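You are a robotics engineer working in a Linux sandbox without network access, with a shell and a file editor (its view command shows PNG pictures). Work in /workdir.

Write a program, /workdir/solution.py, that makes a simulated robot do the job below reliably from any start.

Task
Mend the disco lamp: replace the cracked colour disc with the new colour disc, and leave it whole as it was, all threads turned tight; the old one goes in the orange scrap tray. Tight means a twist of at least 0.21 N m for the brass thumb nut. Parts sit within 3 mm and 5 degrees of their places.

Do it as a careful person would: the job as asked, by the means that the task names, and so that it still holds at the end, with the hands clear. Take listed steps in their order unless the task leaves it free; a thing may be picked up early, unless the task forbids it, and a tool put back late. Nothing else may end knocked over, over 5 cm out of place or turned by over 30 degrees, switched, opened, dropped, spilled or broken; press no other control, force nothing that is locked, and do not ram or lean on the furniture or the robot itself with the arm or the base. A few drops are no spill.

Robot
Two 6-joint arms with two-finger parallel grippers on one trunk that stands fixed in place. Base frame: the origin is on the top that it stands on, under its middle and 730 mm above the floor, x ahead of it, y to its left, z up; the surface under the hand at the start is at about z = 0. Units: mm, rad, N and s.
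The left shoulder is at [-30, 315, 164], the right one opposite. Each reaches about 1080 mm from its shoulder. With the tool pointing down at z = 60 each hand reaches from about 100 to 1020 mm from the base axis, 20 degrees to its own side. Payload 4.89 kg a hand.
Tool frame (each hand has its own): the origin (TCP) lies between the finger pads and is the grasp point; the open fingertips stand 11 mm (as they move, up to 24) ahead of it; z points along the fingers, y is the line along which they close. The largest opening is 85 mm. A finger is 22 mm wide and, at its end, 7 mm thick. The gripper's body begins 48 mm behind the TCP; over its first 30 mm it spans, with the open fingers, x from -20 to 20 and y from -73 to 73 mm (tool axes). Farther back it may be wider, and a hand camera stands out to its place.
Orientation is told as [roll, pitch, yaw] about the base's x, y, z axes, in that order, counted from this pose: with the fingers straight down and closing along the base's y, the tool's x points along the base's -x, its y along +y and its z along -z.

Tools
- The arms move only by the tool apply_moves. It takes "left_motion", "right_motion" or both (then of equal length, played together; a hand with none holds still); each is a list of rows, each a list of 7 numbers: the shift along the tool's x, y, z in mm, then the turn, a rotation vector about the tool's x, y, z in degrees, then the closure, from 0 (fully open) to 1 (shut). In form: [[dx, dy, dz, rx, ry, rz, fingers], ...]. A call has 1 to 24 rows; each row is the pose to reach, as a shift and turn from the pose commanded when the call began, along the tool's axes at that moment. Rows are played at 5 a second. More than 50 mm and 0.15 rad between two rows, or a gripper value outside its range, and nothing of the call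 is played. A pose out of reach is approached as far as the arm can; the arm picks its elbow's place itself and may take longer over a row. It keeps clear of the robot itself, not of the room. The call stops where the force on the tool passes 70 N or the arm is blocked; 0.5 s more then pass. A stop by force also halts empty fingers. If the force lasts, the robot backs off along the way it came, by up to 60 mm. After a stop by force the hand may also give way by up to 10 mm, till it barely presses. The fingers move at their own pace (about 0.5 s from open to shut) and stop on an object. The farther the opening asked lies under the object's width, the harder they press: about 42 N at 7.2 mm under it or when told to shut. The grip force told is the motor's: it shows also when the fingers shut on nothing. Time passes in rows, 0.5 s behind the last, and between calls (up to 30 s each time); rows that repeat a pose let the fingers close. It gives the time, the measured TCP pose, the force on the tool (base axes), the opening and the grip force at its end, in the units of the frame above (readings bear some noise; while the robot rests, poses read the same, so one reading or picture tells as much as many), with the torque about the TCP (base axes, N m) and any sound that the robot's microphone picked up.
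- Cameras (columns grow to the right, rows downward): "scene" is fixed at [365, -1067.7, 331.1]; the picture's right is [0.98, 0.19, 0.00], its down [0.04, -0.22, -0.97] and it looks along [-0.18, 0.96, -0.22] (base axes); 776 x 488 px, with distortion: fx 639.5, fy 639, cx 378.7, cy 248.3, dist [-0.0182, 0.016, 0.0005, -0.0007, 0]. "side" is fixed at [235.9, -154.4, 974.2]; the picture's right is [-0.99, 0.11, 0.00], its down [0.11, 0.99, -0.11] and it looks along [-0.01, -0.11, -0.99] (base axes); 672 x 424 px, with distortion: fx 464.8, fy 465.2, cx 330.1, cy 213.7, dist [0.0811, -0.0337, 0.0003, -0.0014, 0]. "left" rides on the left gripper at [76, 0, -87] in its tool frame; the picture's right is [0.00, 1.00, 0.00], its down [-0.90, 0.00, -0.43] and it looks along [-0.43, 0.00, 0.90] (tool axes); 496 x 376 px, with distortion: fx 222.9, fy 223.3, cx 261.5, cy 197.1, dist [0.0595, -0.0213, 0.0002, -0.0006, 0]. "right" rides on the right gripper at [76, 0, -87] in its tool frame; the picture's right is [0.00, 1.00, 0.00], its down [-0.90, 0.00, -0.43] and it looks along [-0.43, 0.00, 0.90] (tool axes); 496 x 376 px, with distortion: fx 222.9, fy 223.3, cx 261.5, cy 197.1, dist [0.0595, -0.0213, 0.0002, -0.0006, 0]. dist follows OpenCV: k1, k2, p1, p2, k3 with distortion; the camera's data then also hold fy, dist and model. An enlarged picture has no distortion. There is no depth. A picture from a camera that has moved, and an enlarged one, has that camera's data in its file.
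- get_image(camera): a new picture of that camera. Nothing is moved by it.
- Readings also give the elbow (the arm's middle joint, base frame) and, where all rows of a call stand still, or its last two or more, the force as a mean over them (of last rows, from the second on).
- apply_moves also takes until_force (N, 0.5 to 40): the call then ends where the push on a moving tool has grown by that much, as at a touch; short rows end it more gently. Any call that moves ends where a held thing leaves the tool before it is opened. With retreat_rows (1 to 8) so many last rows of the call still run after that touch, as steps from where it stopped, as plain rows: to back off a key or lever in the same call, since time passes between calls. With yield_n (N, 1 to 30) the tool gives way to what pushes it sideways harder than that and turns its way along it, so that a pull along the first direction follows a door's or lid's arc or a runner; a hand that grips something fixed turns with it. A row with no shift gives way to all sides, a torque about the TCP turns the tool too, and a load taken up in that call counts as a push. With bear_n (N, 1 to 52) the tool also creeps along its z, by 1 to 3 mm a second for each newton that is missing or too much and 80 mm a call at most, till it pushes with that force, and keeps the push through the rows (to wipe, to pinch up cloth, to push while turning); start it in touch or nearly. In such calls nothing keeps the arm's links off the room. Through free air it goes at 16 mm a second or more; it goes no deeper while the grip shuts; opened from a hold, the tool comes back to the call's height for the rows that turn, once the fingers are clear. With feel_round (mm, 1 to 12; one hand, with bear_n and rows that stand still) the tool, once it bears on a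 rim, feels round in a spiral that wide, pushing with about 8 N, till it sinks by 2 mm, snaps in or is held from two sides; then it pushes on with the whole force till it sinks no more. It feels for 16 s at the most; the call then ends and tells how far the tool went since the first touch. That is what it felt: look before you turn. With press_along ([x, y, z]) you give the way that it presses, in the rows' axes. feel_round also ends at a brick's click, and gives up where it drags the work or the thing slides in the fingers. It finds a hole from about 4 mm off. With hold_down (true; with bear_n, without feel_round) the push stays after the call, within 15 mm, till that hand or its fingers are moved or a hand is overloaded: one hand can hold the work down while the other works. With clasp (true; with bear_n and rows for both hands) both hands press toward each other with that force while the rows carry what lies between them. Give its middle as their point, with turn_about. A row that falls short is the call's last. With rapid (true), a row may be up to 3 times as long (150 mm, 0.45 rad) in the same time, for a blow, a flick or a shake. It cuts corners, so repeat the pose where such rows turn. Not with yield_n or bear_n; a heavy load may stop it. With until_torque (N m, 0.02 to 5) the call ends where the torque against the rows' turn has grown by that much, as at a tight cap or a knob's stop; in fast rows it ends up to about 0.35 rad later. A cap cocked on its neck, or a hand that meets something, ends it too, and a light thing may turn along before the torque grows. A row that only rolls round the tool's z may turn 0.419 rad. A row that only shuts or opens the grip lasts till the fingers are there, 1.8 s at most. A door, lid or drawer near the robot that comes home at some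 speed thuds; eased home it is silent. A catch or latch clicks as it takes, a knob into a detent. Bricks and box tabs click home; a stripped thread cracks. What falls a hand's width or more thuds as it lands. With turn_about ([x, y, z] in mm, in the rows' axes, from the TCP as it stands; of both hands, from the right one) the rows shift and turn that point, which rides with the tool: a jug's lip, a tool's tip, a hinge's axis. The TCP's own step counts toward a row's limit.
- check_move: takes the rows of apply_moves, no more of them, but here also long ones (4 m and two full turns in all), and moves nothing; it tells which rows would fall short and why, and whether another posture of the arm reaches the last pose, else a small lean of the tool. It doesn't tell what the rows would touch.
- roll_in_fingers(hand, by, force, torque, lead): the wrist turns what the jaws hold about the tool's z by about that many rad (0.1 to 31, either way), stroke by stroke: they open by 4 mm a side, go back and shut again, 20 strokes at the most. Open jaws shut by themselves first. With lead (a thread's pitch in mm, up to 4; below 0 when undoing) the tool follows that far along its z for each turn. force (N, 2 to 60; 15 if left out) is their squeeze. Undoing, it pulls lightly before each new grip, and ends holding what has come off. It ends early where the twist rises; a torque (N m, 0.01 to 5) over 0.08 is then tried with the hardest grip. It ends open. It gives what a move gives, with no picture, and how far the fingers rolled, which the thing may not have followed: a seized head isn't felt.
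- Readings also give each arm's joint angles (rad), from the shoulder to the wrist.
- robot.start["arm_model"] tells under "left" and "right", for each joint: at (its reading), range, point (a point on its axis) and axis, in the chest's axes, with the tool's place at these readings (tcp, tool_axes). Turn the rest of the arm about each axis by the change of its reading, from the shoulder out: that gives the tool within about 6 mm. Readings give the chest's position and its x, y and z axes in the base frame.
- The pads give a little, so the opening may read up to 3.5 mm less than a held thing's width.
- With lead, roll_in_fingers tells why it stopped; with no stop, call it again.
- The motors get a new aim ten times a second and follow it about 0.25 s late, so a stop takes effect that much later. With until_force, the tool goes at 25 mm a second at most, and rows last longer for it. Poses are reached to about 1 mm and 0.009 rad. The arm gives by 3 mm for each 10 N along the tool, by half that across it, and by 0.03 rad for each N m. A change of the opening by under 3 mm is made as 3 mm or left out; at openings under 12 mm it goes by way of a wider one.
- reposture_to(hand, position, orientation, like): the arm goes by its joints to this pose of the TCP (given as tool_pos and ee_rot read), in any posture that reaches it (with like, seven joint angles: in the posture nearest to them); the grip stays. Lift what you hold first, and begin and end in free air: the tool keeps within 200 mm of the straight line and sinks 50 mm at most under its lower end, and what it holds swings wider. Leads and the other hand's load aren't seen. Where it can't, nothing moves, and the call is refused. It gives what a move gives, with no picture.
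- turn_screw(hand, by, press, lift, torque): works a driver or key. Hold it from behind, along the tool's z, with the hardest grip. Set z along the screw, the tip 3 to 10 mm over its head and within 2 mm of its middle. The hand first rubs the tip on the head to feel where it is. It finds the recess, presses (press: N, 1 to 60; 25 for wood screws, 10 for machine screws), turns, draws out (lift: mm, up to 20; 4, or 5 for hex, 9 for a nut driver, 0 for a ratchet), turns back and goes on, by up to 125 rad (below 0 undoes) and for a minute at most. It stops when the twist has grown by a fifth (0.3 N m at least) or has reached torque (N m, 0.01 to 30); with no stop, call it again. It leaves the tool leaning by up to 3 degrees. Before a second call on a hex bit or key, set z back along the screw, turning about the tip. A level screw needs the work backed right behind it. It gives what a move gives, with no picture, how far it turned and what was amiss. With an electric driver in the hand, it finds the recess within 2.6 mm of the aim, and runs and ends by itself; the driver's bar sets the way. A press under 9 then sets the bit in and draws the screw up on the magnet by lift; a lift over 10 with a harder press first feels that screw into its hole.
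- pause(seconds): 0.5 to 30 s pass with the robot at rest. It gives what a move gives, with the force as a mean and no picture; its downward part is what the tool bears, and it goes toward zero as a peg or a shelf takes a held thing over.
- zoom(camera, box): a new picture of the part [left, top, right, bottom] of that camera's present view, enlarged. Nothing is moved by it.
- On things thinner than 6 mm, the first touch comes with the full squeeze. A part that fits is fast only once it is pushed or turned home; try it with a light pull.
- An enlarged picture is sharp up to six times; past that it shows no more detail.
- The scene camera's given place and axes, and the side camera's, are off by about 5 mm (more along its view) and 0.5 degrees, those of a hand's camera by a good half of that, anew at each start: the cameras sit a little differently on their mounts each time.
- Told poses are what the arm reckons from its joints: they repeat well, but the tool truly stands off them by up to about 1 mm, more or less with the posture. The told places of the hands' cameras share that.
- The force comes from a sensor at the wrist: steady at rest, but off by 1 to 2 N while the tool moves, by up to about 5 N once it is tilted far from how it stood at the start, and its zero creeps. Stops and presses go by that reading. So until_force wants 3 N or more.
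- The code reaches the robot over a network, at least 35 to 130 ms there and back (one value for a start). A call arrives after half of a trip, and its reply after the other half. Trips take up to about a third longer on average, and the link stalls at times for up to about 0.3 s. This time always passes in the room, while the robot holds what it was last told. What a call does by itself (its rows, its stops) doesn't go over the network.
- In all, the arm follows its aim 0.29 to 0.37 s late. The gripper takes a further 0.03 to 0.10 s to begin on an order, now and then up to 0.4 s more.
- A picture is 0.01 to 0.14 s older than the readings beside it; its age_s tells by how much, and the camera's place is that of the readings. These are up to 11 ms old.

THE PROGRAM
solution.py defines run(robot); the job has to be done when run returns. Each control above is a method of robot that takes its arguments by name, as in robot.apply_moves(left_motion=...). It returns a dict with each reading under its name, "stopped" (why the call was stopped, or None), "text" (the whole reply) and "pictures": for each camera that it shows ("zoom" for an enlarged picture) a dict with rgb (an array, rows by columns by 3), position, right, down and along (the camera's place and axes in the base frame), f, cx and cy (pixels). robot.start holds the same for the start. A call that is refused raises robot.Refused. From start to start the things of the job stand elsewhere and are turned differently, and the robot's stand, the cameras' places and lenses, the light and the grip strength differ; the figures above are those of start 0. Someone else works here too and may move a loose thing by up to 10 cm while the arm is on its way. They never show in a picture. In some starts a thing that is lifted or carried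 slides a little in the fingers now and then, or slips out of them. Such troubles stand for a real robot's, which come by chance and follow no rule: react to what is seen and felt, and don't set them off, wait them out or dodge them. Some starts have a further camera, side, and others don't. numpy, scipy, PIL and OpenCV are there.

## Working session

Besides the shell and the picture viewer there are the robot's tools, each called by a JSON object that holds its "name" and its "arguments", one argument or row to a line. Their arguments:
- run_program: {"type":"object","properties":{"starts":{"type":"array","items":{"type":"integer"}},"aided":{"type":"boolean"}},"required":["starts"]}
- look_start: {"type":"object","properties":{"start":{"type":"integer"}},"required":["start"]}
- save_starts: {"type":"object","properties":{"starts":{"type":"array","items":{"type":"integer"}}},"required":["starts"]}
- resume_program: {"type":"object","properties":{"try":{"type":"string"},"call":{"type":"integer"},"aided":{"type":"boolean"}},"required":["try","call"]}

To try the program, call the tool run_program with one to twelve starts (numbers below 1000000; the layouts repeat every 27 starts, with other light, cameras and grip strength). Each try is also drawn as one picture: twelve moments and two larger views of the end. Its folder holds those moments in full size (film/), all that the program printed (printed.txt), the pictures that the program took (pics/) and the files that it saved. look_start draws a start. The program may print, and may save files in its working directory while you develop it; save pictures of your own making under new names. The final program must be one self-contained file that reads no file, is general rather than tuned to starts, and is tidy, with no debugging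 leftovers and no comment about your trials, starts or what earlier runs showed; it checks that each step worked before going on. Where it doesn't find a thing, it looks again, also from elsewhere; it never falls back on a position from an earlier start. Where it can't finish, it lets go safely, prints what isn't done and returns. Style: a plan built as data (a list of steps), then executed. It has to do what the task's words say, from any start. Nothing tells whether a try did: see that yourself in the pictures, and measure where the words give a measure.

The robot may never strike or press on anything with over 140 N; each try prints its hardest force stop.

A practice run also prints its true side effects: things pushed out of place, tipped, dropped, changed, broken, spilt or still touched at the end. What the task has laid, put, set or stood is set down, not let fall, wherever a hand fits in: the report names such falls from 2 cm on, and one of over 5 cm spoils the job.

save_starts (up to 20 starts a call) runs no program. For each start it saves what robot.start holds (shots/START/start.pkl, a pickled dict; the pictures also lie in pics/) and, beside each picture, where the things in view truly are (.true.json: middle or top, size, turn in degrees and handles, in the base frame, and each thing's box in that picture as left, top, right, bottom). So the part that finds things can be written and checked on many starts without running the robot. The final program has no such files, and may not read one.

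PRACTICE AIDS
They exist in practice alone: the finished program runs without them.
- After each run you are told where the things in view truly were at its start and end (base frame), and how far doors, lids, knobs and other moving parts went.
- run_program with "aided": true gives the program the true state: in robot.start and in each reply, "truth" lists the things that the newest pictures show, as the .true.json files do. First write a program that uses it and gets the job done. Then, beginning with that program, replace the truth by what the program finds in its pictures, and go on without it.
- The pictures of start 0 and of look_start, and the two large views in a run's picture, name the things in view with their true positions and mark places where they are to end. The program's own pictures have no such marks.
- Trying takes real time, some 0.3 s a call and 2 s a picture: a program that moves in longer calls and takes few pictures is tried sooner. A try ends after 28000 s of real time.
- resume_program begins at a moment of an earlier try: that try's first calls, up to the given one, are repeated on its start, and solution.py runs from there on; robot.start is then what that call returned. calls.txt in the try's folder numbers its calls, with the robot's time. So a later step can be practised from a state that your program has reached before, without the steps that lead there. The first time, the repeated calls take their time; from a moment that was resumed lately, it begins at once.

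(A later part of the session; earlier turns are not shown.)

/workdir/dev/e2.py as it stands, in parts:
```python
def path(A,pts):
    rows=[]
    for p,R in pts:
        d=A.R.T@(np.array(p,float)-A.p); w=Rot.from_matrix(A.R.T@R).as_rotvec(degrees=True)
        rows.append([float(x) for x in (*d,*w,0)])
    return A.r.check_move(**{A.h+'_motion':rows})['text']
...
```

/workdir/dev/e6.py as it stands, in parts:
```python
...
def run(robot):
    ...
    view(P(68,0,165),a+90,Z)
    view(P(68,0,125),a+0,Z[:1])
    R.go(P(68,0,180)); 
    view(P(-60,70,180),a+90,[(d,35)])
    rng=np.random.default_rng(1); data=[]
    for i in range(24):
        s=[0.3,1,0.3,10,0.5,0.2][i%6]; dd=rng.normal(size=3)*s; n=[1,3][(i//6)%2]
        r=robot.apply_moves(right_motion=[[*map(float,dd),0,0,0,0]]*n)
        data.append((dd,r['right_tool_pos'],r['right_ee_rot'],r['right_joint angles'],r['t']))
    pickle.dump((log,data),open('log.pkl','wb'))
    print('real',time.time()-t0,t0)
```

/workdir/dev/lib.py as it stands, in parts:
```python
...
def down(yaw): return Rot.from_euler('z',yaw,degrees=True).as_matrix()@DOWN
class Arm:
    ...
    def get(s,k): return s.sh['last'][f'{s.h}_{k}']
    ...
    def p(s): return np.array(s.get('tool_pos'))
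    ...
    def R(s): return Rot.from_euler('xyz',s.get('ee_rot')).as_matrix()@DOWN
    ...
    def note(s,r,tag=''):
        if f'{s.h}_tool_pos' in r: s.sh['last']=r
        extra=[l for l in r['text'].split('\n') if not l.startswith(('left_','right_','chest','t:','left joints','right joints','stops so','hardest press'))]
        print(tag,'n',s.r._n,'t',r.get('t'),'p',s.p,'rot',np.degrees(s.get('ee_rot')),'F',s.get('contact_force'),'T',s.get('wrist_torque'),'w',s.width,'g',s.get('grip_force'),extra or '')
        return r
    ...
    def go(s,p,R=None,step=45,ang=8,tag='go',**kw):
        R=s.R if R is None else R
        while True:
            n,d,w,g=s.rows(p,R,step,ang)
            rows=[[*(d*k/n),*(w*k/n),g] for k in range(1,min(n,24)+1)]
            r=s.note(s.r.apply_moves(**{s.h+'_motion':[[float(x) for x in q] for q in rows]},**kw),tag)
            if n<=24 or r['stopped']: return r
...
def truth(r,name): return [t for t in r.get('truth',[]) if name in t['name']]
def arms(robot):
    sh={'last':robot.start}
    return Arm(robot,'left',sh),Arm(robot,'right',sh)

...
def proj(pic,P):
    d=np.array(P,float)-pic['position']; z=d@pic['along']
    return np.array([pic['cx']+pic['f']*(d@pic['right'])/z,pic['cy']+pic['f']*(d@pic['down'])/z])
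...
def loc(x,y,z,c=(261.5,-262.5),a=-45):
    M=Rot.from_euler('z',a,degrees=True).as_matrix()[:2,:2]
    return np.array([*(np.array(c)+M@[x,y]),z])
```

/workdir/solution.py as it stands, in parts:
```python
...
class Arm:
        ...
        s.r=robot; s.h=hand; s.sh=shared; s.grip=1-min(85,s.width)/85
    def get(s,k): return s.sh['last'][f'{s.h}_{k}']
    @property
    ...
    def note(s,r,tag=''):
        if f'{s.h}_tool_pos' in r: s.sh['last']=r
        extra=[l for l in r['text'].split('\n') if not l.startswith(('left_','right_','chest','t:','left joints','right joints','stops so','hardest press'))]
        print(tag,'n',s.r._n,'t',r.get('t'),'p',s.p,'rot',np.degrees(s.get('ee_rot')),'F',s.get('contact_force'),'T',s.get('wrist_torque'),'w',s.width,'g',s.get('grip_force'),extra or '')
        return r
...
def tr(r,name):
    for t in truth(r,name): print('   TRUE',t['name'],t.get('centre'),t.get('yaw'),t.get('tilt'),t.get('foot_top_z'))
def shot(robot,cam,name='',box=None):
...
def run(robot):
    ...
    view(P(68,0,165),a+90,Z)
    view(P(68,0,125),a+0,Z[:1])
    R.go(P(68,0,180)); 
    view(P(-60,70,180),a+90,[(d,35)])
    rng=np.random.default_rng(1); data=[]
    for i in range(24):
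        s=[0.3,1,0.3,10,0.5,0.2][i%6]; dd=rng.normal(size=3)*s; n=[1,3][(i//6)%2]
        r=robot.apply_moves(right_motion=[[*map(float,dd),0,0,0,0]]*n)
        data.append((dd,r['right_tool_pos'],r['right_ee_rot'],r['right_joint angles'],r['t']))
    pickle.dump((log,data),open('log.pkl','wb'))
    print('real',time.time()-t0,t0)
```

View /workdir/pics/m1.png

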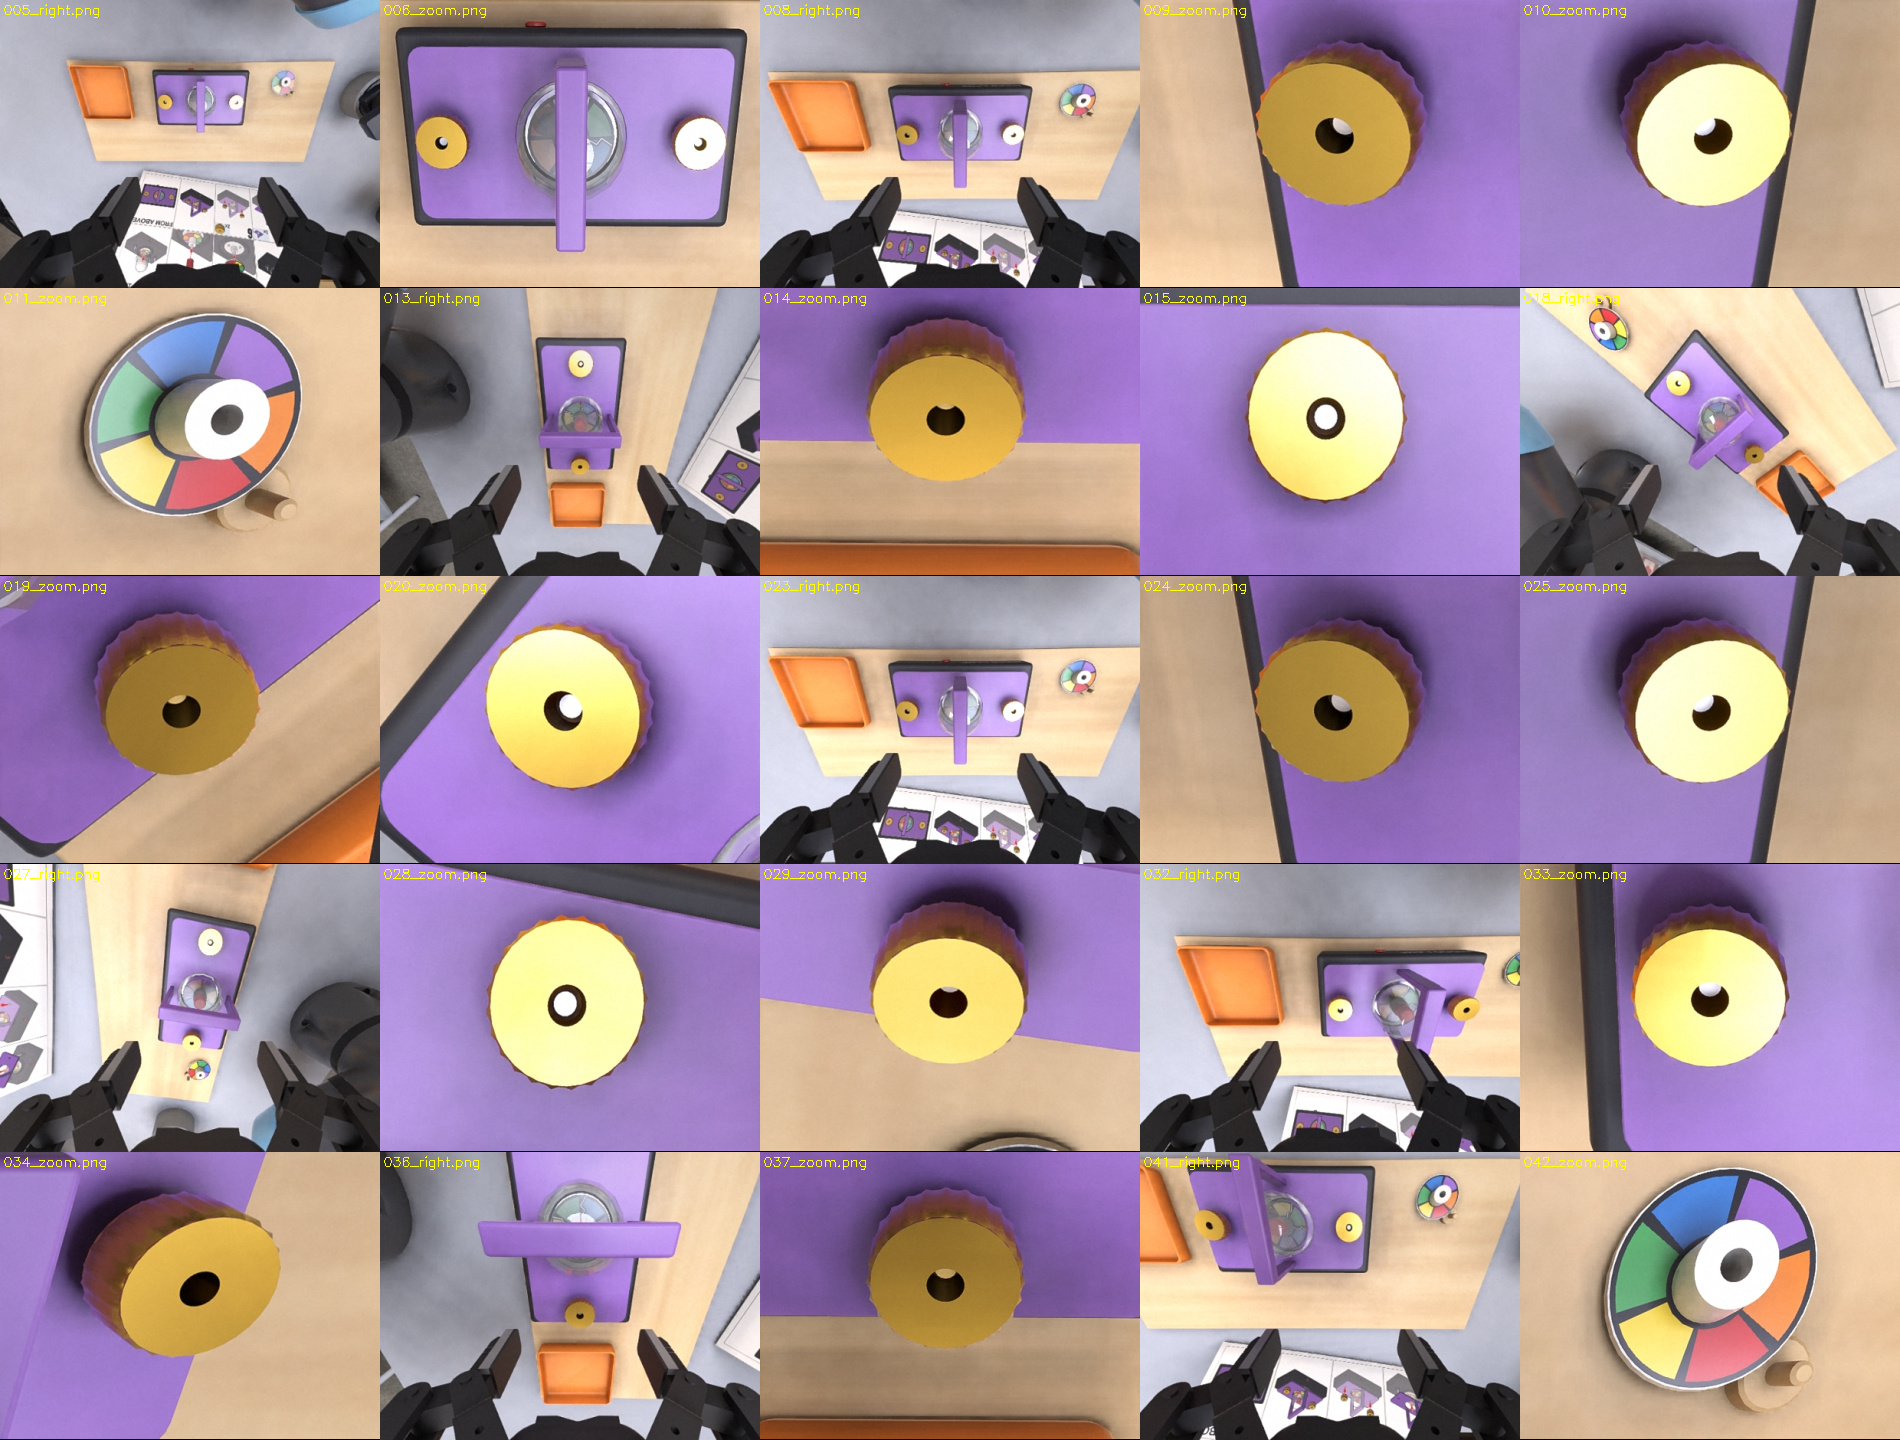

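```bash
cd /workdir; cat > dev/vis0.py <<'E'
import numpy as np, cv2
from scipy.spatial.transform import Rotation as Rot
from scipy.optimize import least_squares
from scipy.ndimage import map_coordinates
np.set_printoptions(precision=2,suppress=True,linewidth=200)
DOWN=np.diag([-1.,1.,-1.])
class View:
    def __init__(s,pic,fix=None):
        s.rgb=pic['rgb']; s.f=np.array([pic['f'],pic.get('fy',pic['f'])]); s.c=np.array([pic['cx'],pic['cy']])
        s.dist=np.array(pic.get('dist',[0]*5),float)
        s.R0=Rot.from_matrix(np.column_stack([pic['right'],pic['down'],pic['along']])).as_matrix(); s.p0=np.array(pic['position'],float)
        s.set(np.zeros(6) if fix is None else fix)
    def set(s,fix):
        s.p=s.p0+s.R0@fix[:3]; s.R=s.R0@Rot.from_rotvec(fix[3:]).as_matrix(); return s
    def px(s,P):
        q=(np.asarray(P,float)-s.p)@s.R; x,y=q[...,0]/q[...,2],q[...,1]/q[...,2]
        k1,k2,p1,p2,k3=s.dist; r=x*x+y*y; g=1+r*(k1+r*(k2+r*k3))
        return np.stack([x*g+2*p1*x*y+p2*(r+2*x*x),y*g+p1*(r+2*y*y)+2*p2*x*y],-1)*s.f+s.c
    def ray(s,u):
        u=np.asarray(u,float); K=np.array([[s.f[0],0,s.c[0]],[0,s.f[1],s.c[1]],[0,0,1]])
        n=cv2.undistortPoints(u.reshape(-1,1,2),K,s.dist).reshape(u.shape)
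        return np.concatenate([n,np.ones(n.shape[:-1]+(1,))],-1)@s.R.T
    def hit(s,u,z):
        d=s.ray(u); return s.p+d*((z-s.p[2])/d[...,2:])
    def sample(s,P):
        u=s.px(P).astype(np.float32)
        return cv2.remap(s.rgb.astype(np.float32),u[...,0],u[...,1],cv2.INTER_LINEAR,borderMode=cv2.BORDER_REPLICATE)
    def plan(s,c,half,res):
        g=np.arange(-half,half+res/2,res); X,Y=np.meshgrid(g,g)
        return s.sample(np.stack([X+c[0],Y+c[1],0*X+c[2]],-1)),g
def ringscore(img,res,radii,n=48,clip=25):
    img=cv2.GaussianBlur(img,(0,0),1.0); gx=cv2.Sobel(img,cv2.CV_32F,1,0)/4; gy=cv2.Sobel(img,cv2.CV_32F,0,1)/4
    S=np.zeros(img.shape[:2],np.float32); h,w=S.shape
    for t in np.arange(n//2)*2*np.pi/n:
        d=np.minimum(np.linalg.norm(gx*np.cos(t)+gy*np.sin(t),axis=2),clip).astype(np.float32)/clip
        for r in radii:
            for sg in (1,-1):
                S+=cv2.warpAffine(d,np.float32([[1,0,-sg*r/res*np.cos(t)],[0,1,-sg*r/res*np.sin(t)]]),(w,h))
    return S/n/len(radii)
def edges(v,c,r,span=0.8,n=72):
    t=np.arange(n)*2*np.pi/n; u=np.stack([np.cos(t),np.sin(t),0*t],-1); s=np.linspace(-span,span,41)
    P=c+u[:,None]*(r+s)[None,:,None]; I=cv2.GaussianBlur(v.sample(P),(0,0),1.5,sigmaY=0.01)
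    g=np.linalg.norm(I[:,2:]-I[:,:-2],axis=2); k=np.clip(g.argmax(1),1,g.shape[1]-2); i=np.arange(n)
    a,b,d=g[i,k-1],g[i,k],g[i,k+1]; off=np.clip(0.5*(a-d)/np.minimum(a-2*b+d,-1e-6),-1,1)
    rr=r+s[k+1]+off*(s[1]-s[0])
    return c+u*rr[:,None],b
def circ(P,c,r):
    f=lambda x: np.hypot(P[:,0]-x[0],P[:,1]-x[1])-x[2]
    o=least_squares(f,[c[0],c[1],r],loss='cauchy',f_scale=0.07); return o.x,np.mean(abs(f(o.x))<0.15)
E
cat > dev/t1.py <<'E'
import sys,pickle; sys.path.insert(0,'dev')
from vis0 import *
for st in (2,3,7,8,13):
    log,data=pickle.load(open(f'runs/009_start{st}/log.pkl','rb'))
    A=st not in (7,8); N=[np.array([310.08,-310.08,83]),np.array([213.92,-213.92,83])] if A else [np.array([250,12,83.]),np.array([250,148,83.])]
    obs=[]
    for rd,pic,tr in log:
        if 'dist' in pic or pic['f']<1000: continue
        v=View(pic)
        for k,n in enumerate(N):
            if np.linalg.norm(v.px(n)-[248,187])<30:
                img,g=v.plan(n,24,0.25); S=ringscore(img,0.25,[3.3,13.2]); j,i=np.unravel_index(S.argmax(),S.shape); c=n+[g[i],g[j],0]
                x1,q1=circ(edges(v,c,3.3)[0],c,3.3); x2,q2=circ(edges(v,c,13.2)[0],c,13.2)
                if st==2: print(k,S.max().round(2),x1-[*n[:2],0],q1,x2-[*n[:2],0],q2)
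                obs.append((k,v,v.px([*x2[:2],83]),rd,v.px([*x2[:2],83]+13.2*0),x2[2]))
    for mode in ('cam','tool'):
        if mode=='tool':
            Rm=Rot.from_matrix([(Rot.from_euler('xyz',o[3]['right_ee_rot']).as_matrix()@DOWN).T@o[1].R0 for o in obs]).mean().as_matrix()
            pm=np.mean([(Rot.from_euler('xyz',o[3]['right_ee_rot']).as_matrix()@DOWN).T@(o[1].p0-o[3]['right_tool_pos']) for o in obs],0); print('mount',pm,np.round(Rm[:,2],4).tolist())
            for o in obs:
                Rt=Rot.from_euler('xyz',o[3]['right_ee_rot']).as_matrix()@DOWN; o[1].R0=Rt@Rm; o[1].p0=Rt@pm+o[3]['right_tool_pos']
        def f(x):
            return np.concatenate([o[1].set(x[:6]).hit(o[2],83)[:2]-x[6+2*o[0]:8+2*o[0]] for o in obs]+[x[:3]*0.03,x[3:6]*20])
        o=least_squares(f,np.r_[np.zeros(6),N[0][:2],N[1][:2]]); x=o.x
        print(st,mode,len(obs),'rms',np.sqrt(np.mean(o.fun[:-6]**2)).round(3),x[:3],np.degrees(x[3:6]),x[6:8]-N[0][:2],x[8:]-N[1][:2],np.linalg.norm(x[6:8]-x[8:]).round(2))
E
python3 dev/t1.py
```

```text
0 1.0 [-1.23 -2.61  3.35] 0.9861111111111112 [-1.21 -2.61 13.21] 0.7916666666666666Traceback (most recent call last):
  File "/workdir/dev/t1.py", line 15, in <module>
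    obs.append((k,v,v.px([*x2[:2],83]),rd,v.px([*x2[:2],83]+13.2*0),x2[2]))
                                               ~~~~~~~~~~~~^~~~~~~
TypeError: can only concatenate list (not "float") to list
```

```bash
cd /workdir; sed -i 's/,v.px(\[\*x2\[:2\],83\]+13.2\*0),x2\[2\]))/,0,x2[2]))/' dev/t1.py; python3 dev/t1.py
```

```text
0 1.0 [-1.23 -2.61  3.35] 0.9861111111111112 [-1.21 -2.61 13.21] 0.7916666666666666
1 0.99 [-0.73 -2.05  3.33] 1.0 [-0.73 -2.03 13.2 ] 1.0
0 0.99 [-2.06  0.64  3.34] 0.9027777777777778 [-2.07  0.64 13.17] 0.8611111111111112
1 1.0 [-1.4   1.06  3.33] 1.0 [-1.41  1.06 13.19] 1.0
0 0.93 [-0.9   1.61  3.35] 0.9583333333333334 [-0.84  1.68 13.23] 0.7916666666666666
1 1.0 [-0.41  2.16  3.33] 0.9166666666666666 [-0.42  2.18 13.19] 1.0
0 1.0 [-0.89 -2.79  3.35] 0.9861111111111112 [-0.88 -2.8  13.21] 0.75
1 0.98 [-0.34 -2.34  3.33] 1.0 [-0.33 -2.32 13.2 ] 1.0
0 1.0 [ 1.88 -1.31  3.34] 0.9722222222222222 [ 1.88 -1.3  13.21] 1.0
1 1.0 [ 2.56 -0.79  3.33] 0.9305555555555556 [ 2.55 -0.78 13.21] 0.9722222222222222
0 1.0 [-0.96 -2.37  3.34] 0.9722222222222222 [-0.95 -2.34 13.19] 1.0
1 1.0 [-0.18 -2.1   3.33] 1.0 [-0.18 -2.11 13.15] 0.9444444444444444
0 0.96 [-1.82  0.98  3.34] 1.0 [-1.8   0.98 13.18] 0.7777777777777778
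2 cam 13 rms 0.117 [-0.4   2.07  0.78] [ 0.02  0.31 -0.24] [ 0.19 -0.34] [ 0.15 -0.28] 136.05
mount [ 76.28  -0.22 -86.64] [-0.4302, -0.0008, 0.9028]
2 tool 13 rms 0.09 [0.76 2.02 0.84] [ 0.02  0.08 -0.38] [-0.01  0.3 ] [-0.06  0.12] 135.89
3 cam 13 rms 0.103 [ 0.9   0.89 -3.49] [-0.09 -0.1  -0.11] [-0.52  0.25] [-0.99  0.51] 136.51
mount [ 76.5    0.16 -86.65] [-0.4301, -0.0003, 0.9028]
3 tool 13 rms 0.1 [ 0.85  0.14 -3.25] [-0.33 -0.08 -0.02] [-0.1  0.5] [-0.4   0.91] 136.48
7 cam 13 rms 0.091 [-1.38  1.05  0.57] [-0.53 -0.01  0.38] [0.3  0.16] [0.57 0.23] 136.07
mount [ 76.4    0.24 -86.72] [-0.4302, 0.0008, 0.9027]
7 tool 13 rms 0.126 [-1.43  1.02  1.91] [-0.52 -0.04  0.11] [ 0.22 -0.26] [-0.12 -1.1 ] 135.16
8 cam 13 rms 0.083 [ 3.01  1.83 -0.27] [-0.02 -0.11 -0.07] [-0.32 -0.86] [-0.09 -0.62] 136.25
mount [ 76.23  -0.23 -86.59] [-0.4307, 0.0005, 0.9025]
8 tool 13 rms 0.122 [3.2  1.61 0.76] [-0.03 -0.07 -0.23] [0.01 0.08] [-0.17 -0.3 ] 135.61
13 cam 13 rms 0.056 [ 3.02 -3.18  1.93] [-0.31  0.31  0.22] [-0.97  0.65] [-1.25  0.63] 136.18
mount [ 76.54   0.15 -86.68] [-0.4305, -0.001, 0.9026]
13 tool 13 rms 0.102 [ 2.76 -3.19  3.41] [-0.34  0.35  0.22] [-0.61  0.7 ] [-0.3   0.02] 135.29
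```

```bash
cd /workdir; cat > dev/e7.py <<'E'
import pickle
def run(robot):
    L,R=arms(robot); t0=time.time()
    g=truth(robot.start,'guard')[0]; c=g['centre'][:2]; a=g['yaw']
    P=lambda x,y,z: loc(x,y,z,c,a)
    L.go(L.p*[1,1,0]+[0,0,420]); L.go([420,420,450],down(0))
    R.go(R.p*[1,1,0]+[0,0,380]); R.go(P(68,0,300),down(a)); R.go(P(68,0,135),down(a))
    pic=robot.get_image(camera='right')['pictures']['right']
    u=proj(pic,P(68,0,83)); box=[float(u[0]-45),float(u[1]-34),float(u[0]+45),float(u[1]+34)]
    rng=np.random.default_rng(1); data=[]
    for i in range(20):
        s=[0.3,1,0.3,1.5,0.5,0.2][i%6]; dd=rng.normal(size=3)*s*[1,1,0]; n=1
        if i%5==4: rows=[[0,0,-30,0,0,8,0],[20,20,-40,0,0,8,0],[0,0,-30,0,0,0,0],[*map(float,dd),0,0,0,0]]
        else: rows=[[*map(float,dd),0,0,0,0]]
        r=robot.apply_moves(right_motion=rows)
        z=robot.zoom(camera='right',box=box)
        data.append((dd,r['right_tool_pos'],r['right_ee_rot'],z['pictures']['zoom']))
    pickle.dump(data,open('log.pkl','wb'))
    for rows,kw in (([[0,0,0,0,0,24*k,0] for k in range(1,5)],{}),([[0,0,0,0,0,-24*k,0] for k in range(1,5)],{}),([[0,0,0,0,0,48*k,0] for k in range(1,3)],{'rapid':True}),([[0,0,-0.1*k,0,0,-24*k,0] for k in range(1,5)],{}),([[0,0,-1*k,0,0,24*k,0] for k in range(1,5)],{}),([[10*k,0,-10*k,0,0,24*k,0] for k in range(1,5)],{}),([[10*k,0,-10*k,0,0,-24*k,0] for k in range(1,5)],{'rapid':True})):
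        try: R.note(robot.apply_moves(right_motion=rows,**kw),str(rows[0]))
        except robot.Refused as e: print('refused',rows[0],e)
E
cat dev/lib.py dev/e7.py > solution.py
```

```text
(no output)
```

{"name": "run_program", "arguments": {
  "starts": [8],
  "aided": true
}}

```text
start 8: the program ran to its end; ended at 40 s after 53 calls; force stops 0; side effects: none; picture: runs/010_start8/film.png
truly, at the start (base frame, mm): new colour disc middle [200.0, 274.0, 18.0], turned -170.0 degrees; prism dome middle [250.0, 80.0, 85.0], turned -90.0 degrees; purple dome guard middle [250.0, 80.0, 100.0], turned -90.0 degrees; red spindle cap middle [250.0, 80.0, 89.0], turned -90.0 degrees; brass thumb nut middle [250.0, 148.0, 74.0], turned -90.0 degrees; brass thumb nut middle [250.0, 12.0, 74.0], turned -90.0 degrees; cracked colour disc middle [250.0, 80.0, 71.0], turned -90.0 degrees; disco scrap top [245.0, -130.0, 13.0], turned -90.0 degrees; disco lamp leaflet middle [586.0, 190.0, 133.0], turned -80.0 degrees; disco lamp board middle [300.0, 80.0, 15.0], turned -90.0 degrees; disco lamp housing middle [250.0, 80.0, 50.0], turned -90.0 degrees; orange scrap tray middle [245.0, -130.0, 20.0], turned -90.0 degrees
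truly, at the end (base frame, mm): new colour disc middle [200.0, 274.0, 18.0], turned -170.0 degrees; prism dome middle [250.0, 80.0, 85.0], turned -90.0 degrees; purple dome guard middle [250.0, 80.0, 100.0], turned -90.0 degrees; red spindle cap middle [250.0, 80.0, 89.0], turned -90.0 degrees; brass thumb nut middle [250.0, 148.0, 74.0], turned -90.0 degrees; brass thumb nut middle [250.0, 12.0, 74.0], turned -90.0 degrees; cracked colour disc middle [250.0, 80.0, 71.0], turned -90.0 degrees; disco scrap top [245.0, -130.0, 13.0], turned -90.0 degrees; disco lamp housing middle [250.0, 80.0, 50.0], turned -90.0 degrees; disco lamp board middle [300.0, 80.0, 15.0], turned -90.0 degrees; orange scrap tray middle [245.0, -130.0, 20.0], turned -90.0 degrees; disco lamp leaflet middle [586.0, 190.0, 133.0], turned -80.0 degrees
go n 2 t 1.4 p [563.1 515.2 420.1] rot [ 0.   -0.11 -0.11] F [-0.2, -0.3, 0.0] T [0.04, 0.0, -0.02] w 85.1 g 0.1 
go n 3 t 3.0 p [419.8 420.  450.2] rot [ 0.11 -0.23  0.  ] F [-0.4, 0.1, 0.1] T [-0.01, -0.02, -0.01] w 85.1 g 0.0 
go n 4 t 4.3 p [474.5  -7.2 380. ] rot [0. 0. 0.] F [0.3, -0.4, 0.1] T [0.05, 0.04, -0.01] w 85.1 g 0.0 
go n 5 t 7.5 p [250.2  11.9 299.7] rot [  0.11  -0.11 -89.9 ] F [0.1, 0.0, -0.1] T [0.01, 0.02, 0.01] w 85.1 g 0.0 
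go n 6 t 9.1 p [249.5  12.5 135.9] rot [  0.    -0.11 -89.78] F [0.4, 0.4, 0.1] T [-0.06, 0.04, 0.03] w 85.1 g 0.0 
[0, 0, 0, 0, 0, 24, 0] n 48 t 33.4 p [249.2  10.8 135.3] rot [  -0.4     0.11 -125.82] F [0.1, 0.4, 0.0] T [-0.07, 0.01, 0.0] w 85.1 g 0.1 ['right hand out of reach, approached as far as the arm can: row 2 (row 2: joint 6 at its end (1 is at the shoulder); short by 1.0 mm and 0.209 rad)']
[0, 0, 0, 0, 0, -24, 0] n 49 t 35.0 p [249.1  10.8 135.2] rot [  0.     0.52 -30.02] F [0.4, 0.7, 0.4] T [-0.11, 0.04, 0.0] w 85.1 g 0.1 
refused [0, 0, 0, 0, 0, 48, 0] row 1 steps farther than a row can; nothing moved
[0, 0, -0.1, 0, 0, -24, 0] n 51 t 36.7 p [248.9  10.7 135.8] rot [ 0.52 -0.11 66.29] F [0.1, 0.5, 0.0] T [-0.08, 0.01, 0.0] w 85.1 g 0.0 
[0, 0, -1, 0, 0, 24, 0] n 52 t 38.3 p [249.   10.9 139.8] rot [  0.11   0.06 -29.91] F [0.1, 0.2, -0.1] T [-0.03, 0.01, -0.02] w 85.1 g 0.0 
refused [10, 0, -10, 0, 0, 24, 0] row 1 steps farther than a row can; nothing moved
[10, 0, -10, 0, 0, -24, 0] n 54 t 40.0 p [214.4  30.5 179.8] rot [ 0.52 -0.11 66.52] F [0.2, 0.2, -0.3] T [-0.02, 0.02, -0.01] w 85.1 g 0.0
```

```bash
cd /workdir; cat > dev/t2.py <<'E'
import sys,pickle; sys.path.insert(0,'dev')
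from vis0 import *
data=pickle.load(open('runs/010_start8/log.pkl','rb'))
n=np.array([250,12,83.]); v0=View(data[0][3]); out=[]
R=Rot.from_euler('xyz',np.mean([d[2] for d in data],0)).as_matrix()@DOWN
cmd=np.cumsum([R@d[0] for d in data],0)
for d,cm in zip(data,cmd):
    v=View(d[3]); img,g=v.plan(n,24,0.25); S=ringscore(img,0.25,[3.3,13.2]); j,i=np.unravel_index(S.argmax(),S.shape); c=n+[g[i],g[j],0]
    x,_=circ(edges(v,c,3.3)[0],c,3.3); u=v.px([*x[:2],83])
    true=-v0.hit(u,83)
    out.append(np.r_[true[:2]-cm[:2],true[:2]-d[1][:2],x[:2],v.p0-cm,np.degrees(Rot.from_matrix(v.R0@v0.R0.T).as_rotvec()),np.degrees(d[2])])
out=np.array(out); out-=out.mean(0); print('true-cmd, true-reading, nut by cam, cam-cmd, camrot, readrot'); print(out); print(out.std(0))
E
python3 dev/t2.py
```

```text
true-cmd, true-reading, nut by cam, cam-cmd, camrot, readrot
[[-0.05 -0.03  0.14 -0.18  0.12  0.19 -0.25  0.34 -0.26 -0.1  -0.01  0.23 -0.02 -0.07  0.29]
 [-0.25  0.03  0.04 -0.02 -0.12 -0.08 -0.66  0.14 -0.26 -0.1   0.01  0.24 -0.02 -0.07  0.29]
 [ 0.25  0.01 -0.18 -0.01 -0.1  -0.02 -0.13  0.3  -0.06 -0.11 -0.01  0.22 -0.02 -0.07  0.29]
 [ 0.14 -0.45 -0.15 -0.02 -0.11 -0.01 -0.27 -0.14 -0.06 -0.11 -0.01  0.22 -0.02 -0.07  0.29]
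 [ 0.11  0.1  -0.16  0.06  0.02 -0.05  0.41  0.23  0.14 -0.04 -0.   -0.22 -0.02 -0.07 -0.23]
 [ 0.16  0.13 -0.11  0.22 -0.02  0.01  0.4   0.11 -0.16 -0.02 -0.01 -0.23  0.1  -0.07 -0.23]
 [ 0.22  0.37 -0.12  0.22 -0.    0.01  0.48  0.34 -0.16 -0.02 -0.01 -0.23  0.1  -0.07 -0.23]
 [-0.06  0.39  0.09  0.06 -0.22  0.04 -0.02  0.22 -0.36 -0.   -0.01 -0.23 -0.02 -0.07 -0.23]
 [ 0.23  0.23  0.21 -0.01 -0.11  0.05  0.35  0.13 -0.25 -0.   -0.03 -0.25  0.1   0.05 -0.23]
 [ 0.21 -0.32 -0.09 -0.1   0.16  0.02  0.33 -0.23  0.35  0.03  0.01  0.05 -0.02  0.05  0.06]
 [ 0.09 -0.06 -0.06  0.12  0.1   0.12  0.09 -0.09  0.05  0.06 -0.01  0.05 -0.02  0.05  0.06]
 [-0.04 -0.49 -0.06  0.1   0.09  0.07 -0.04 -0.6   0.04  0.07 -0.01  0.05 -0.02  0.05  0.06]
 [ 0.46 -0.33 -0.06  0.11  0.09  0.06  0.45 -0.45  0.05  0.07 -0.01  0.05 -0.02  0.05  0.06]
 [ 0.1   0.02  0.16  0.06 -0.04  0.02 -0.02 -0.06  0.05  0.04 -0.    0.05 -0.02  0.05  0.06]
 [-0.31  0.16 -0.04  0.19  0.03 -0.05 -0.24 -0.04 -0.15  0.02  0.03  0.02 -0.02  0.05 -0.05]
 [-0.16 -0.37 -0.03  0.    0.02 -0.02 -0.09 -0.38  0.25  0.04  0.03  0.02 -0.02  0.05 -0.05]
 [-0.35  0.33  0.02 -0.21 -0.01 -0.12 -0.34  0.22  0.24  0.04  0.02  0.01 -0.02  0.05 -0.05]
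 [-0.5   0.47  0.02 -0.23  0.08 -0.19 -0.38  0.29  0.25  0.04  0.02  0.01 -0.02  0.05 -0.05]
 [-0.17  0.21  0.03 -0.23  0.08 -0.18 -0.06  0.02  0.24  0.04  0.02  0.01 -0.02  0.05 -0.05]
 [-0.07 -0.39  0.37 -0.14 -0.06  0.13 -0.01 -0.36  0.05  0.04  0.02 -0.07 -0.02  0.05 -0.05]]
[0.23 0.29 0.14 0.14 0.1  0.09 0.31 0.28 0.2  0.06 0.02 0.16 0.04 0.06 0.18]
```

```bash
cd /workdir; cat > dev/lib2.py <<'E'
import time,pickle
def down(yaw): return Rot.from_euler('z',yaw,degrees=True).as_matrix()@DOWN
def rz(a): return Rot.from_euler('z',a,degrees=True).as_matrix()
class Arm:
    def __init__(s,robot,hand,shared):
        s.r=robot; s.h=hand; s.sh=shared; s.gap=85; s.ap=s.p; s.aR=s.R; s.fix=np.zeros(6); s.log=[]; s.pic=robot.start['pictures'].get(hand)
    def get(s,k): return s.sh['last'][f'{s.h}_{k}']
    p=property(lambda s: np.array(s.get('tool_pos')))
    R=property(lambda s: Rot.from_euler('xyz',s.get('ee_rot')).as_matrix()@DOWN)
    width=property(lambda s: s.get('width'))
    q6=property(lambda s: np.degrees(s.get('joint angles')[6]))
    yaw=property(lambda s: np.degrees(np.arctan2(-s.aR[1,0],-s.aR[0,0])))
    def note(s,r,tag=''):
        if f'{s.h}_tool_pos' in r: s.sh['last']=r
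        extra=[l[:110] for l in r['text'].split('\n') if not l.startswith(('left_','right_','chest','t:','left joints','right joints','stops so','hardest press'))]
        print(tag,'n',s.r._n-1,'t',r.get('t'),'p',s.p,'e',s.p-s.ap,'rot',np.degrees(s.get('ee_rot')).round(1),'F',s.get('contact_force'),'T',s.get('wrist_torque'),'w',s.width,'g',s.get('grip_force'),extra or '')
        return r
    def play(s,poses,tag='',free=True,**kw):
        for i in range(0,len(poses),24):
            rows=[]; prev=np.zeros(3)
            for p,R,gap in poses[i:i+24]:
                w=Rot.from_matrix(s.aR.T@R).as_rotvec(degrees=True); n=np.linalg.norm(w)
                if n>1e-6:
                    w=min((w/n*(n+360*k) for k in (-1,0,1)),key=lambda c:np.linalg.norm(c-prev))
                prev=w
                rows.append([float(x) for x in (*(s.aR.T@(p-s.ap)),*w,np.clip(1-gap/85,0,1))])
            r=s.r.apply_moves(**{s.h+'_motion':rows},**kw); s.sh['last']=r; s.gap=gap
            if r['stopped'] or 'out of reach' in r['text'] or 'bear_n' in kw:
                if r['stopped'] and "row's line" in r['stopped'] and np.linalg.norm(p-s.ap)>0.5 and np.allclose(R,s.aR,atol=0.02):
                    u=(p-s.ap)/np.linalg.norm(p-s.ap); s.ap=s.ap+u*((s.p-s.ap)@u)
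                else: s.ap,s.aR=s.p,s.R
                return s.note(r,tag)
            s.ap,s.aR=np.array(p,float),R
            s.note(r,tag)
            if free:
                s.ap=s.ap+0.25*(s.p-s.ap); s.aR=s.aR@Rot.from_rotvec(0.25*Rot.from_matrix(s.aR.T@s.R).as_rotvec()).as_matrix()
        return r
    def path(s,pts,step=48,gap=None):
        out=[]; p0,R0=s.ap,s.aR; gap=s.gap if gap is None else gap
        for p,R in pts:
            p=np.array(p,float); R=R0 if R is None else R
            w=Rot.from_matrix(R0.T@R).as_rotvec(degrees=True)
            n=max(1,int(np.ceil(np.linalg.norm(p-p0)/step)))
            extra=abs(w[2])-7*n
            if extra>7:
                m=int(np.ceil(extra/23)); roll=np.sign(w[2])*min(abs(w[2]),23*m)
                out+=[(p0,R0@rz(roll*k/m),gap) for k in range(1,m+1)]; R0=out[-1][1]; w=Rot.from_matrix(R0.T@R).as_rotvec(degrees=True)
            n=max(n,int(np.ceil(np.linalg.norm(w)/8)))
            out+=[(p0+(p-p0)*k/n,R0@Rot.from_rotvec(w*k/n,degrees=True).as_matrix(),gap) for k in range(1,n+1)]
            p0,R0=p,R
        return out
    def go(s,p,R=None,step=48,gap=None,tag='go',**kw): return s.play(s.path([(p,R)],step,gap),tag,**kw)
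    def over(s,p,R=None,z=170,gap=None):
        return s.play(s.path([([*s.ap[:2],max(z,s.ap[2])],None),([p[0],p[1],max(z,p[2])],R),(p,None)],gap=gap),'over')
    def jaw(s,w,n=1): return s.play([(s.ap,s.aR,w)]*n,'jaw',free=False)
    def roll(s,deg,gap,dz=0,rate=23.7,tag='roll',lead=True,**kw):
        n=int(np.ceil(abs(deg)/rate)); 
        return s.play(([(s.ap,s.aR,gap)] if lead and gap!=s.gap else [])+[(s.ap+[0,0,dz*k/n],s.aR@rz(deg*k/n),gap) for k in range(1,n+1)],tag,free=False,**kw)
    def cam(s):
        pic=dict(s.pic); pic['position']=s.p+s.R@[76.4,0,-86.7]; pic['right']=s.R[:,1]; pic['along']=s.R@[-0.4302,0,0.9027]; pic['down']=s.R@[-0.9027,0,-0.4302]
        return View(pic,s.fix)
    def look(s,tag,P=None,mm=25):
        if P is None: r=s.r.get_image(camera=s.h); pic=r['pictures'][s.h]
        else:
            v=s.cam(); u=v.px(P); h=min(187,mm*v.f[0]/((np.array(P)-v.p)@v.R[:,2])); w=h*1.32
            x=np.clip(u[0],w,496-w); y=np.clip(u[1],h,376-h)
            r=s.r.zoom(camera=s.h,box=[float(x-w),float(y-h),float(x+w),float(y+h)]); pic=r['pictures']['zoom']
        s.log.append(dict(tag=tag,pic=pic,truth=r.get('truth'),p=s.p,R=s.R,w=s.width,fix=s.fix.copy(),n=s.r._n-1)); s.truth=r.get('truth')
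        return View(pic,s.fix)
    def tr(s,name):
        for t in s.truth or []:
            if name in t['name']: print('   TRUE',t['name'],t.get('centre'),t.get('yaw'),t.get('tilt'),t.get('foot_top_z'))
def truth(r,name): return [t for t in r.get('truth',[]) if name in t['name']]
def findc(v,n,radii,half=14,which=0):
    img,g=v.plan(n,half+max(radii),0.25); S=ringscore(img,0.25,radii); j,i=np.unravel_index(S.argmax(),S.shape); c=np.array(n,float)+[g[i],g[j],0]
    x,q=circ(edges(v,c,radii[which])[0],c,radii[which]); print('   found',x,round(q,2),S.max().round(2))
    return np.array([x[0],x[1],n[2]])
E
cat > dev/e8.py <<'E'
def run(robot):
    sh={'last':robot.start}; L,R=Arm(robot,'left',sh),Arm(robot,'right',sh)
    g=truth(robot.start,'guard')[0]; c=np.array([*g['centre'][:2],0]); a=g['yaw']
    A,B=(L,R) if c[1]>0 else (R,L)
    try: job(robot,A,B,c,a)
    finally: pickle.dump(A.log,open('log.pkl','wb'))
def job(robot,A,B,c,a):
    F={'c':c,'a':a}
    P=lambda x,y,z: F['c']+rz(F['a'])@[x,y,z]
    Q=lambda x,y,z: c+rz(a)@[x,y,z]
    sc=View(robot.start['pictures']['scene'])
    def scene(Pt,mm):
        u=sc.px(Pt); h=mm*sc.f[0]/np.linalg.norm(Pt-sc.p)
        try: robot.zoom(camera='scene',box=[float(u[0]-h*1.5),float(u[1]-h),float(u[0]+h*1.5),float(u[1]+h)])
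        except robot.Refused: pass
    B.over([420,450*(1 if B.h=='left' else -1),430],down(0),z=420)
    A.over(P(0,20,330),down(a+90),z=380); A.look('survey')
    obs=[]
    for p,y in ((P(0,0,250),a+90),(P(0,0,175),a+170),(P(0,0,175),a+10)):
        A.go(p,down(y))
        for k,sg in enumerate((1,-1)):
            v=A.look('nut',P(68*sg,0,83)); obs.append((k,v,v.px(findc(v,P(68*sg,0,83),[3.33,13.2]))))
    def f(x): return np.concatenate([v.set(x[:6]).hit(u,83)[:2]-x[6+2*k:8+2*k] for k,v,u in obs]+[x[:3]*0.03,x[3:6]*20,[np.linalg.norm(x[6:8]-x[8:])-136]])
    o=least_squares(f,np.r_[np.zeros(6),P(68,0,0)[:2],P(-68,0,0)[:2]]); A.fix=o.x[:6]; print('CAL',o.x[:3],np.degrees(o.x[3:6]),o.x[6:],np.sqrt(np.mean(o.fun**2)))
    def setframe(n1,n2):
        F['c']=np.array([*(n1[:2]+n2[:2])/2,0]); d=n1-n2; F['a']=np.degrees(np.arctan2(d[1],d[0])); print('FRAME',F,np.linalg.norm(d[:2]))
    setframe(o.x[6:8],o.x[8:])
    sgn=1 if A.h=='right' else -1      # joint 6 grows by sgn * roll about the tool's z
    def setdown(p,yaw,gap,name):
        A.over(p+[0,0,8],down(yaw),z=F.get('z',150)); A.go(p-[0,0,6],step=3,until_force=3,tag='touch'); z=A.p[2]
        A.jaw(A.width+4); A.look(name+' released'); A.tr(name); A.jaw(gap); return z
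    parks=[Q(185,120,42),Q(245,120,42)]
    for sg,park in zip((1,-1),parks):
        A.over(P(68*sg,0,135),down(a+90),z=170,gap=37)
        n=findc(A.look('nut',P(68*sg,0,83)),P(68*sg,0,83),[3.33,13.2])
        A.go([*n[:2],97],step=20); A.roll(166-sgn*A.q6,37)
        A.jaw(18)
        for i in range(4): A.roll(-4,18,tag='crack')
        A.roll(-316,22,0.9); 
        for i in range(8):
            A.roll(332,35); A.roll(-332,22,0.92 if i<7 else 0)
            if i in (5,6,7): A.look('nut held',A.p-[0,0,12],30); A.tr('nut')
        A.go(A.ap+[0,0,6],step=2,until_force=4,tag='pull')
        A.go(A.ap+[0,0,24]); A.roll(-sgn*A.q6*0+((A.yaw-(a+90)+180)%360-180),22)
        A.look('nut held',A.p-[0,0,25],32); A.tr('nut')
        F['z']=170; setdown(park,a+90,37,'nut')
        A.go(park+[0,0,45]); A.look('nut parked',park-[0,0,15]); A.tr('nut')
    def studs(z=77):
        return [findc(A.look('stud',P(68*sg,0,z),14),P(68*sg,0,z),[2.1],6) for sg in (1,-1)]
    A.over(P(0,0,190),down(a+90),gap=30); A.look('guard on'); A.tr('housing'); setframe(*studs())
    # guard
    A.go(P(0,0,147),down(F['a']+90),step=25); A.jaw(0); A.look('guard held'); gp,gR=A.ap.copy(),A.aR
    A.go(gp+[0,0,20],step=5,until_force=8,tag='lift'); A.look('guard held'); A.tr('guard'); scene(P(0,0,90),60)
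    A.go(gp+[0,0,70],step=15); A.look('guard held'); A.tr('guard')
    F['z']=217; gz=setdown(Q(-25,116,147-52),a+90,30,'guard'); A.go(A.ap+[0,0,50]); A.look('guard parked'); A.tr('guard')
    # dome
    A.over(P(0,0,160),down(a+90),z=160,gap=82); A.look('dome on'); A.look('dome on',P(0,0,70),55); A.tr('dome'); scene(P(0,0,75),45); studs()
    A.go(P(0,0,86),step=25); A.look('dome on',P(0,0,70),55); A.jaw(50); dp=A.ap.copy(); A.look('dome held',P(0,0,70),55)
    A.go(dp+[0,0,15],step=5,until_force=8,tag='lift'); A.go(dp+[0,0,55]); A.look('dome held'); A.look('dome held',P(0,0,100),65); A.tr('dome'); scene(P(0,0,85),55)
    F['z']=141; dz=setdown(Q(118,116,86-45),a+90,80,'dome'); A.go(A.ap+[0,0,70]); A.look('dome parked'); A.look('dome parked',Q(118,116,25),55); A.tr('dome')
    # cap
    A.over(P(0,0,145),down(a+90),z=145,gap=28); A.look('cap on'); A.look('cap on',P(0,0,80),45); A.look('cap on',P(0,0,90),20); A.tr('cap'); scene(P(0,0,70),30)
    A.go(P(0,0,108),step=20); A.jaw(0); cp=A.ap.copy(); A.look('cap held',P(0,0,90),20)
    for i in range(6): A.go(A.ap+[0,0,1.5],free=False,tag='pull')
    A.go(cp+[0,0,35],step=5,until_force=20); A.look('cap held',P(0,0,108),30); A.tr('cap'); A.tr('housing'); scene(P(0,0,85),35)
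    F['z']=145; cz=setdown(Q(125,10,108-72),a+0,28,'cap'); A.go(A.ap+[0,0,45]); A.look('cap parked'); A.look('cap parked',Q(125,10,20),20); A.tr('cap')
    # old disc
    A.over(P(0,0,135),down(a+90),z=135,gap=30); A.look('old on'); A.look('old on',P(0,0,72),45); A.tr('cracked')
    A.go(P(0,0,92),step=20); A.jaw(0); op=A.ap.copy(); A.look('old held',P(0,0,72),35)
    A.go(op+[0,0,12],step=4,until_force=10,tag='lift'); A.go(op+[0,0,45]); A.look('old held'); A.look('old held',P(0,0,100),45); A.tr('cracked'); scene(P(0,0,80),40)
    F['z']=140; setdown(Q(210,-5,92-49),a+90,30,'cracked'); A.go(A.ap+[0,0,60]); A.look('old in tray'); A.tr('cracked')
    A.over(P(0,0,140),down(a+90),z=140); A.look('bare'); A.look('bare',P(0,0,65),50); A.look('bare',P(0,0,80),20); studs(); scene(P(0,0,65),30); scene(P(68,0,65),25)
    A.go(P(0,0,200),down(a+0)); A.look('bare'); A.look('bare',P(0,0,65),50); A.tr('housing')
    # new disc
    A.go(P(-120,60,200),down(a+90)); A.look('new'); d=np.array([t for t in A.truth if 'new' in t['name']][0]['centre'],float)
    A.go([*d[:2],85]); n=findc(A.look('new',d,35),[*d[:2],27],[3.4,9])
    A.go([*n[:2],39],step=20); A.jaw(0); A.go(A.ap+[0,0,30]); A.look('new held',A.p-[0,0,20],35); A.tr('new')
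    A.over(op+[0,0,45],down(a+90),z=140); A.look('new held'); A.look('new held',P(0,0,100),45)
    A.go(op+[0,0,33]); A.go(op-[0,0,3],step=4,until_force=4,tag='insert'); A.jaw(30); A.go(op+[0,0,45]); A.look('new on',P(0,0,72),45); A.tr('new')
    A.over(Q(125,10,cz+45),down(a),z=140,gap=28); A.go(Q(125,10,cz),step=20); A.jaw(0)
    A.over(cp+[0,0,30],down(a+90),z=145); A.look('cap held',P(0,0,108),30); A.tr('cap')
    A.go(cp+[0,0,14]); A.go(cp+[0,0,8],step=3,until_force=4,tag='insert')
    for i in range(12):
        A.go(A.ap-[0,0,1.5],free=False,tag='push')
        if A.get('contact_force')[2]>25: break
    A.go(A.ap+[0,0,6],free=False); A.jaw(28); A.go(cp+[0,0,40]); A.look('cap on',P(0,0,90),20); A.tr('cap')
    A.over(Q(118,116,dz+70),down(a+90),z=145,gap=82); A.go(Q(118,116,dz),step=25); A.jaw(50)
    A.over(dp+[0,0,55],z=141); A.look('dome held',P(0,0,100),65); A.go(dp+[0,0,12],step=20); A.go(dp-[0,0,4],step=3,until_force=4,tag='insert'); A.jaw(82); A.go(dp+[0,0,70]); A.look('dome on',P(0,0,70),55); A.tr('dome')
    A.over(Q(-25,116,gz+45),z=160,gap=30); A.go(Q(-25,116,gz),step=25); A.jaw(0)
    A.over(gp+[0,0,70],gR,z=217); A.look('guard held'); A.go(gp+[0,0,22],step=15); A.look('guard held'); A.go(gp-[0,0,4],step=3,until_force=4,tag='insert'); A.jaw(30); A.go(gp+[0,0,45]); A.look('guard on'); A.tr('guard'); setframe(*studs())
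    # one nut
    park=parks[0]; A.over(park+[0,0,45],down(a+90),z=190,gap=37); n=findc(A.look('nut parked',park-[0,0,15]),park-[0,0,15],[3.33,13.2])
    A.go([*n[:2],41],step=20); A.jaw(22); A.over(P(68,0,130),z=170); A.look('nut held',A.p-[0,0,25],32); A.tr('nut')
    A.roll(-166-sgn*A.q6,22); A.go(P(68,0,113)); A.go(P(68,0,99),step=3,until_force=3,tag='insert')
    for i in range(6):
        A.roll(332,22,-0.92); A.roll(-332,35)
        A.look('nut on',A.p-[0,0,12],30); A.tr('nut')
    for i in range(5):
        r=A.roll(166,22,-0.46,rate=8,until_torque=0.07)
        if r['stopped']: break
        if i%2: A.roll(-332,35)
    A.look('nut on',A.p-[0,0,12],30); A.tr('nut'); A.tr('housing')
    A.roll(-60,35); A.jaw(15)
    for i in range(14):
        A.roll(2.5,15,tag='tight'); A.look('nut on',A.p-[0,0,12],30); A.tr('nut'); A.tr('housing')
        if abs(A.get('wrist_torque')[2])>0.36: break
    A.jaw(37); A.go(A.ap+[0,0,70]); A.look('end')
E
cat dev/vis0.py dev/lib2.py dev/e8.py > solution.py; python3 -c "import solution"
```

```text
(no output)
```

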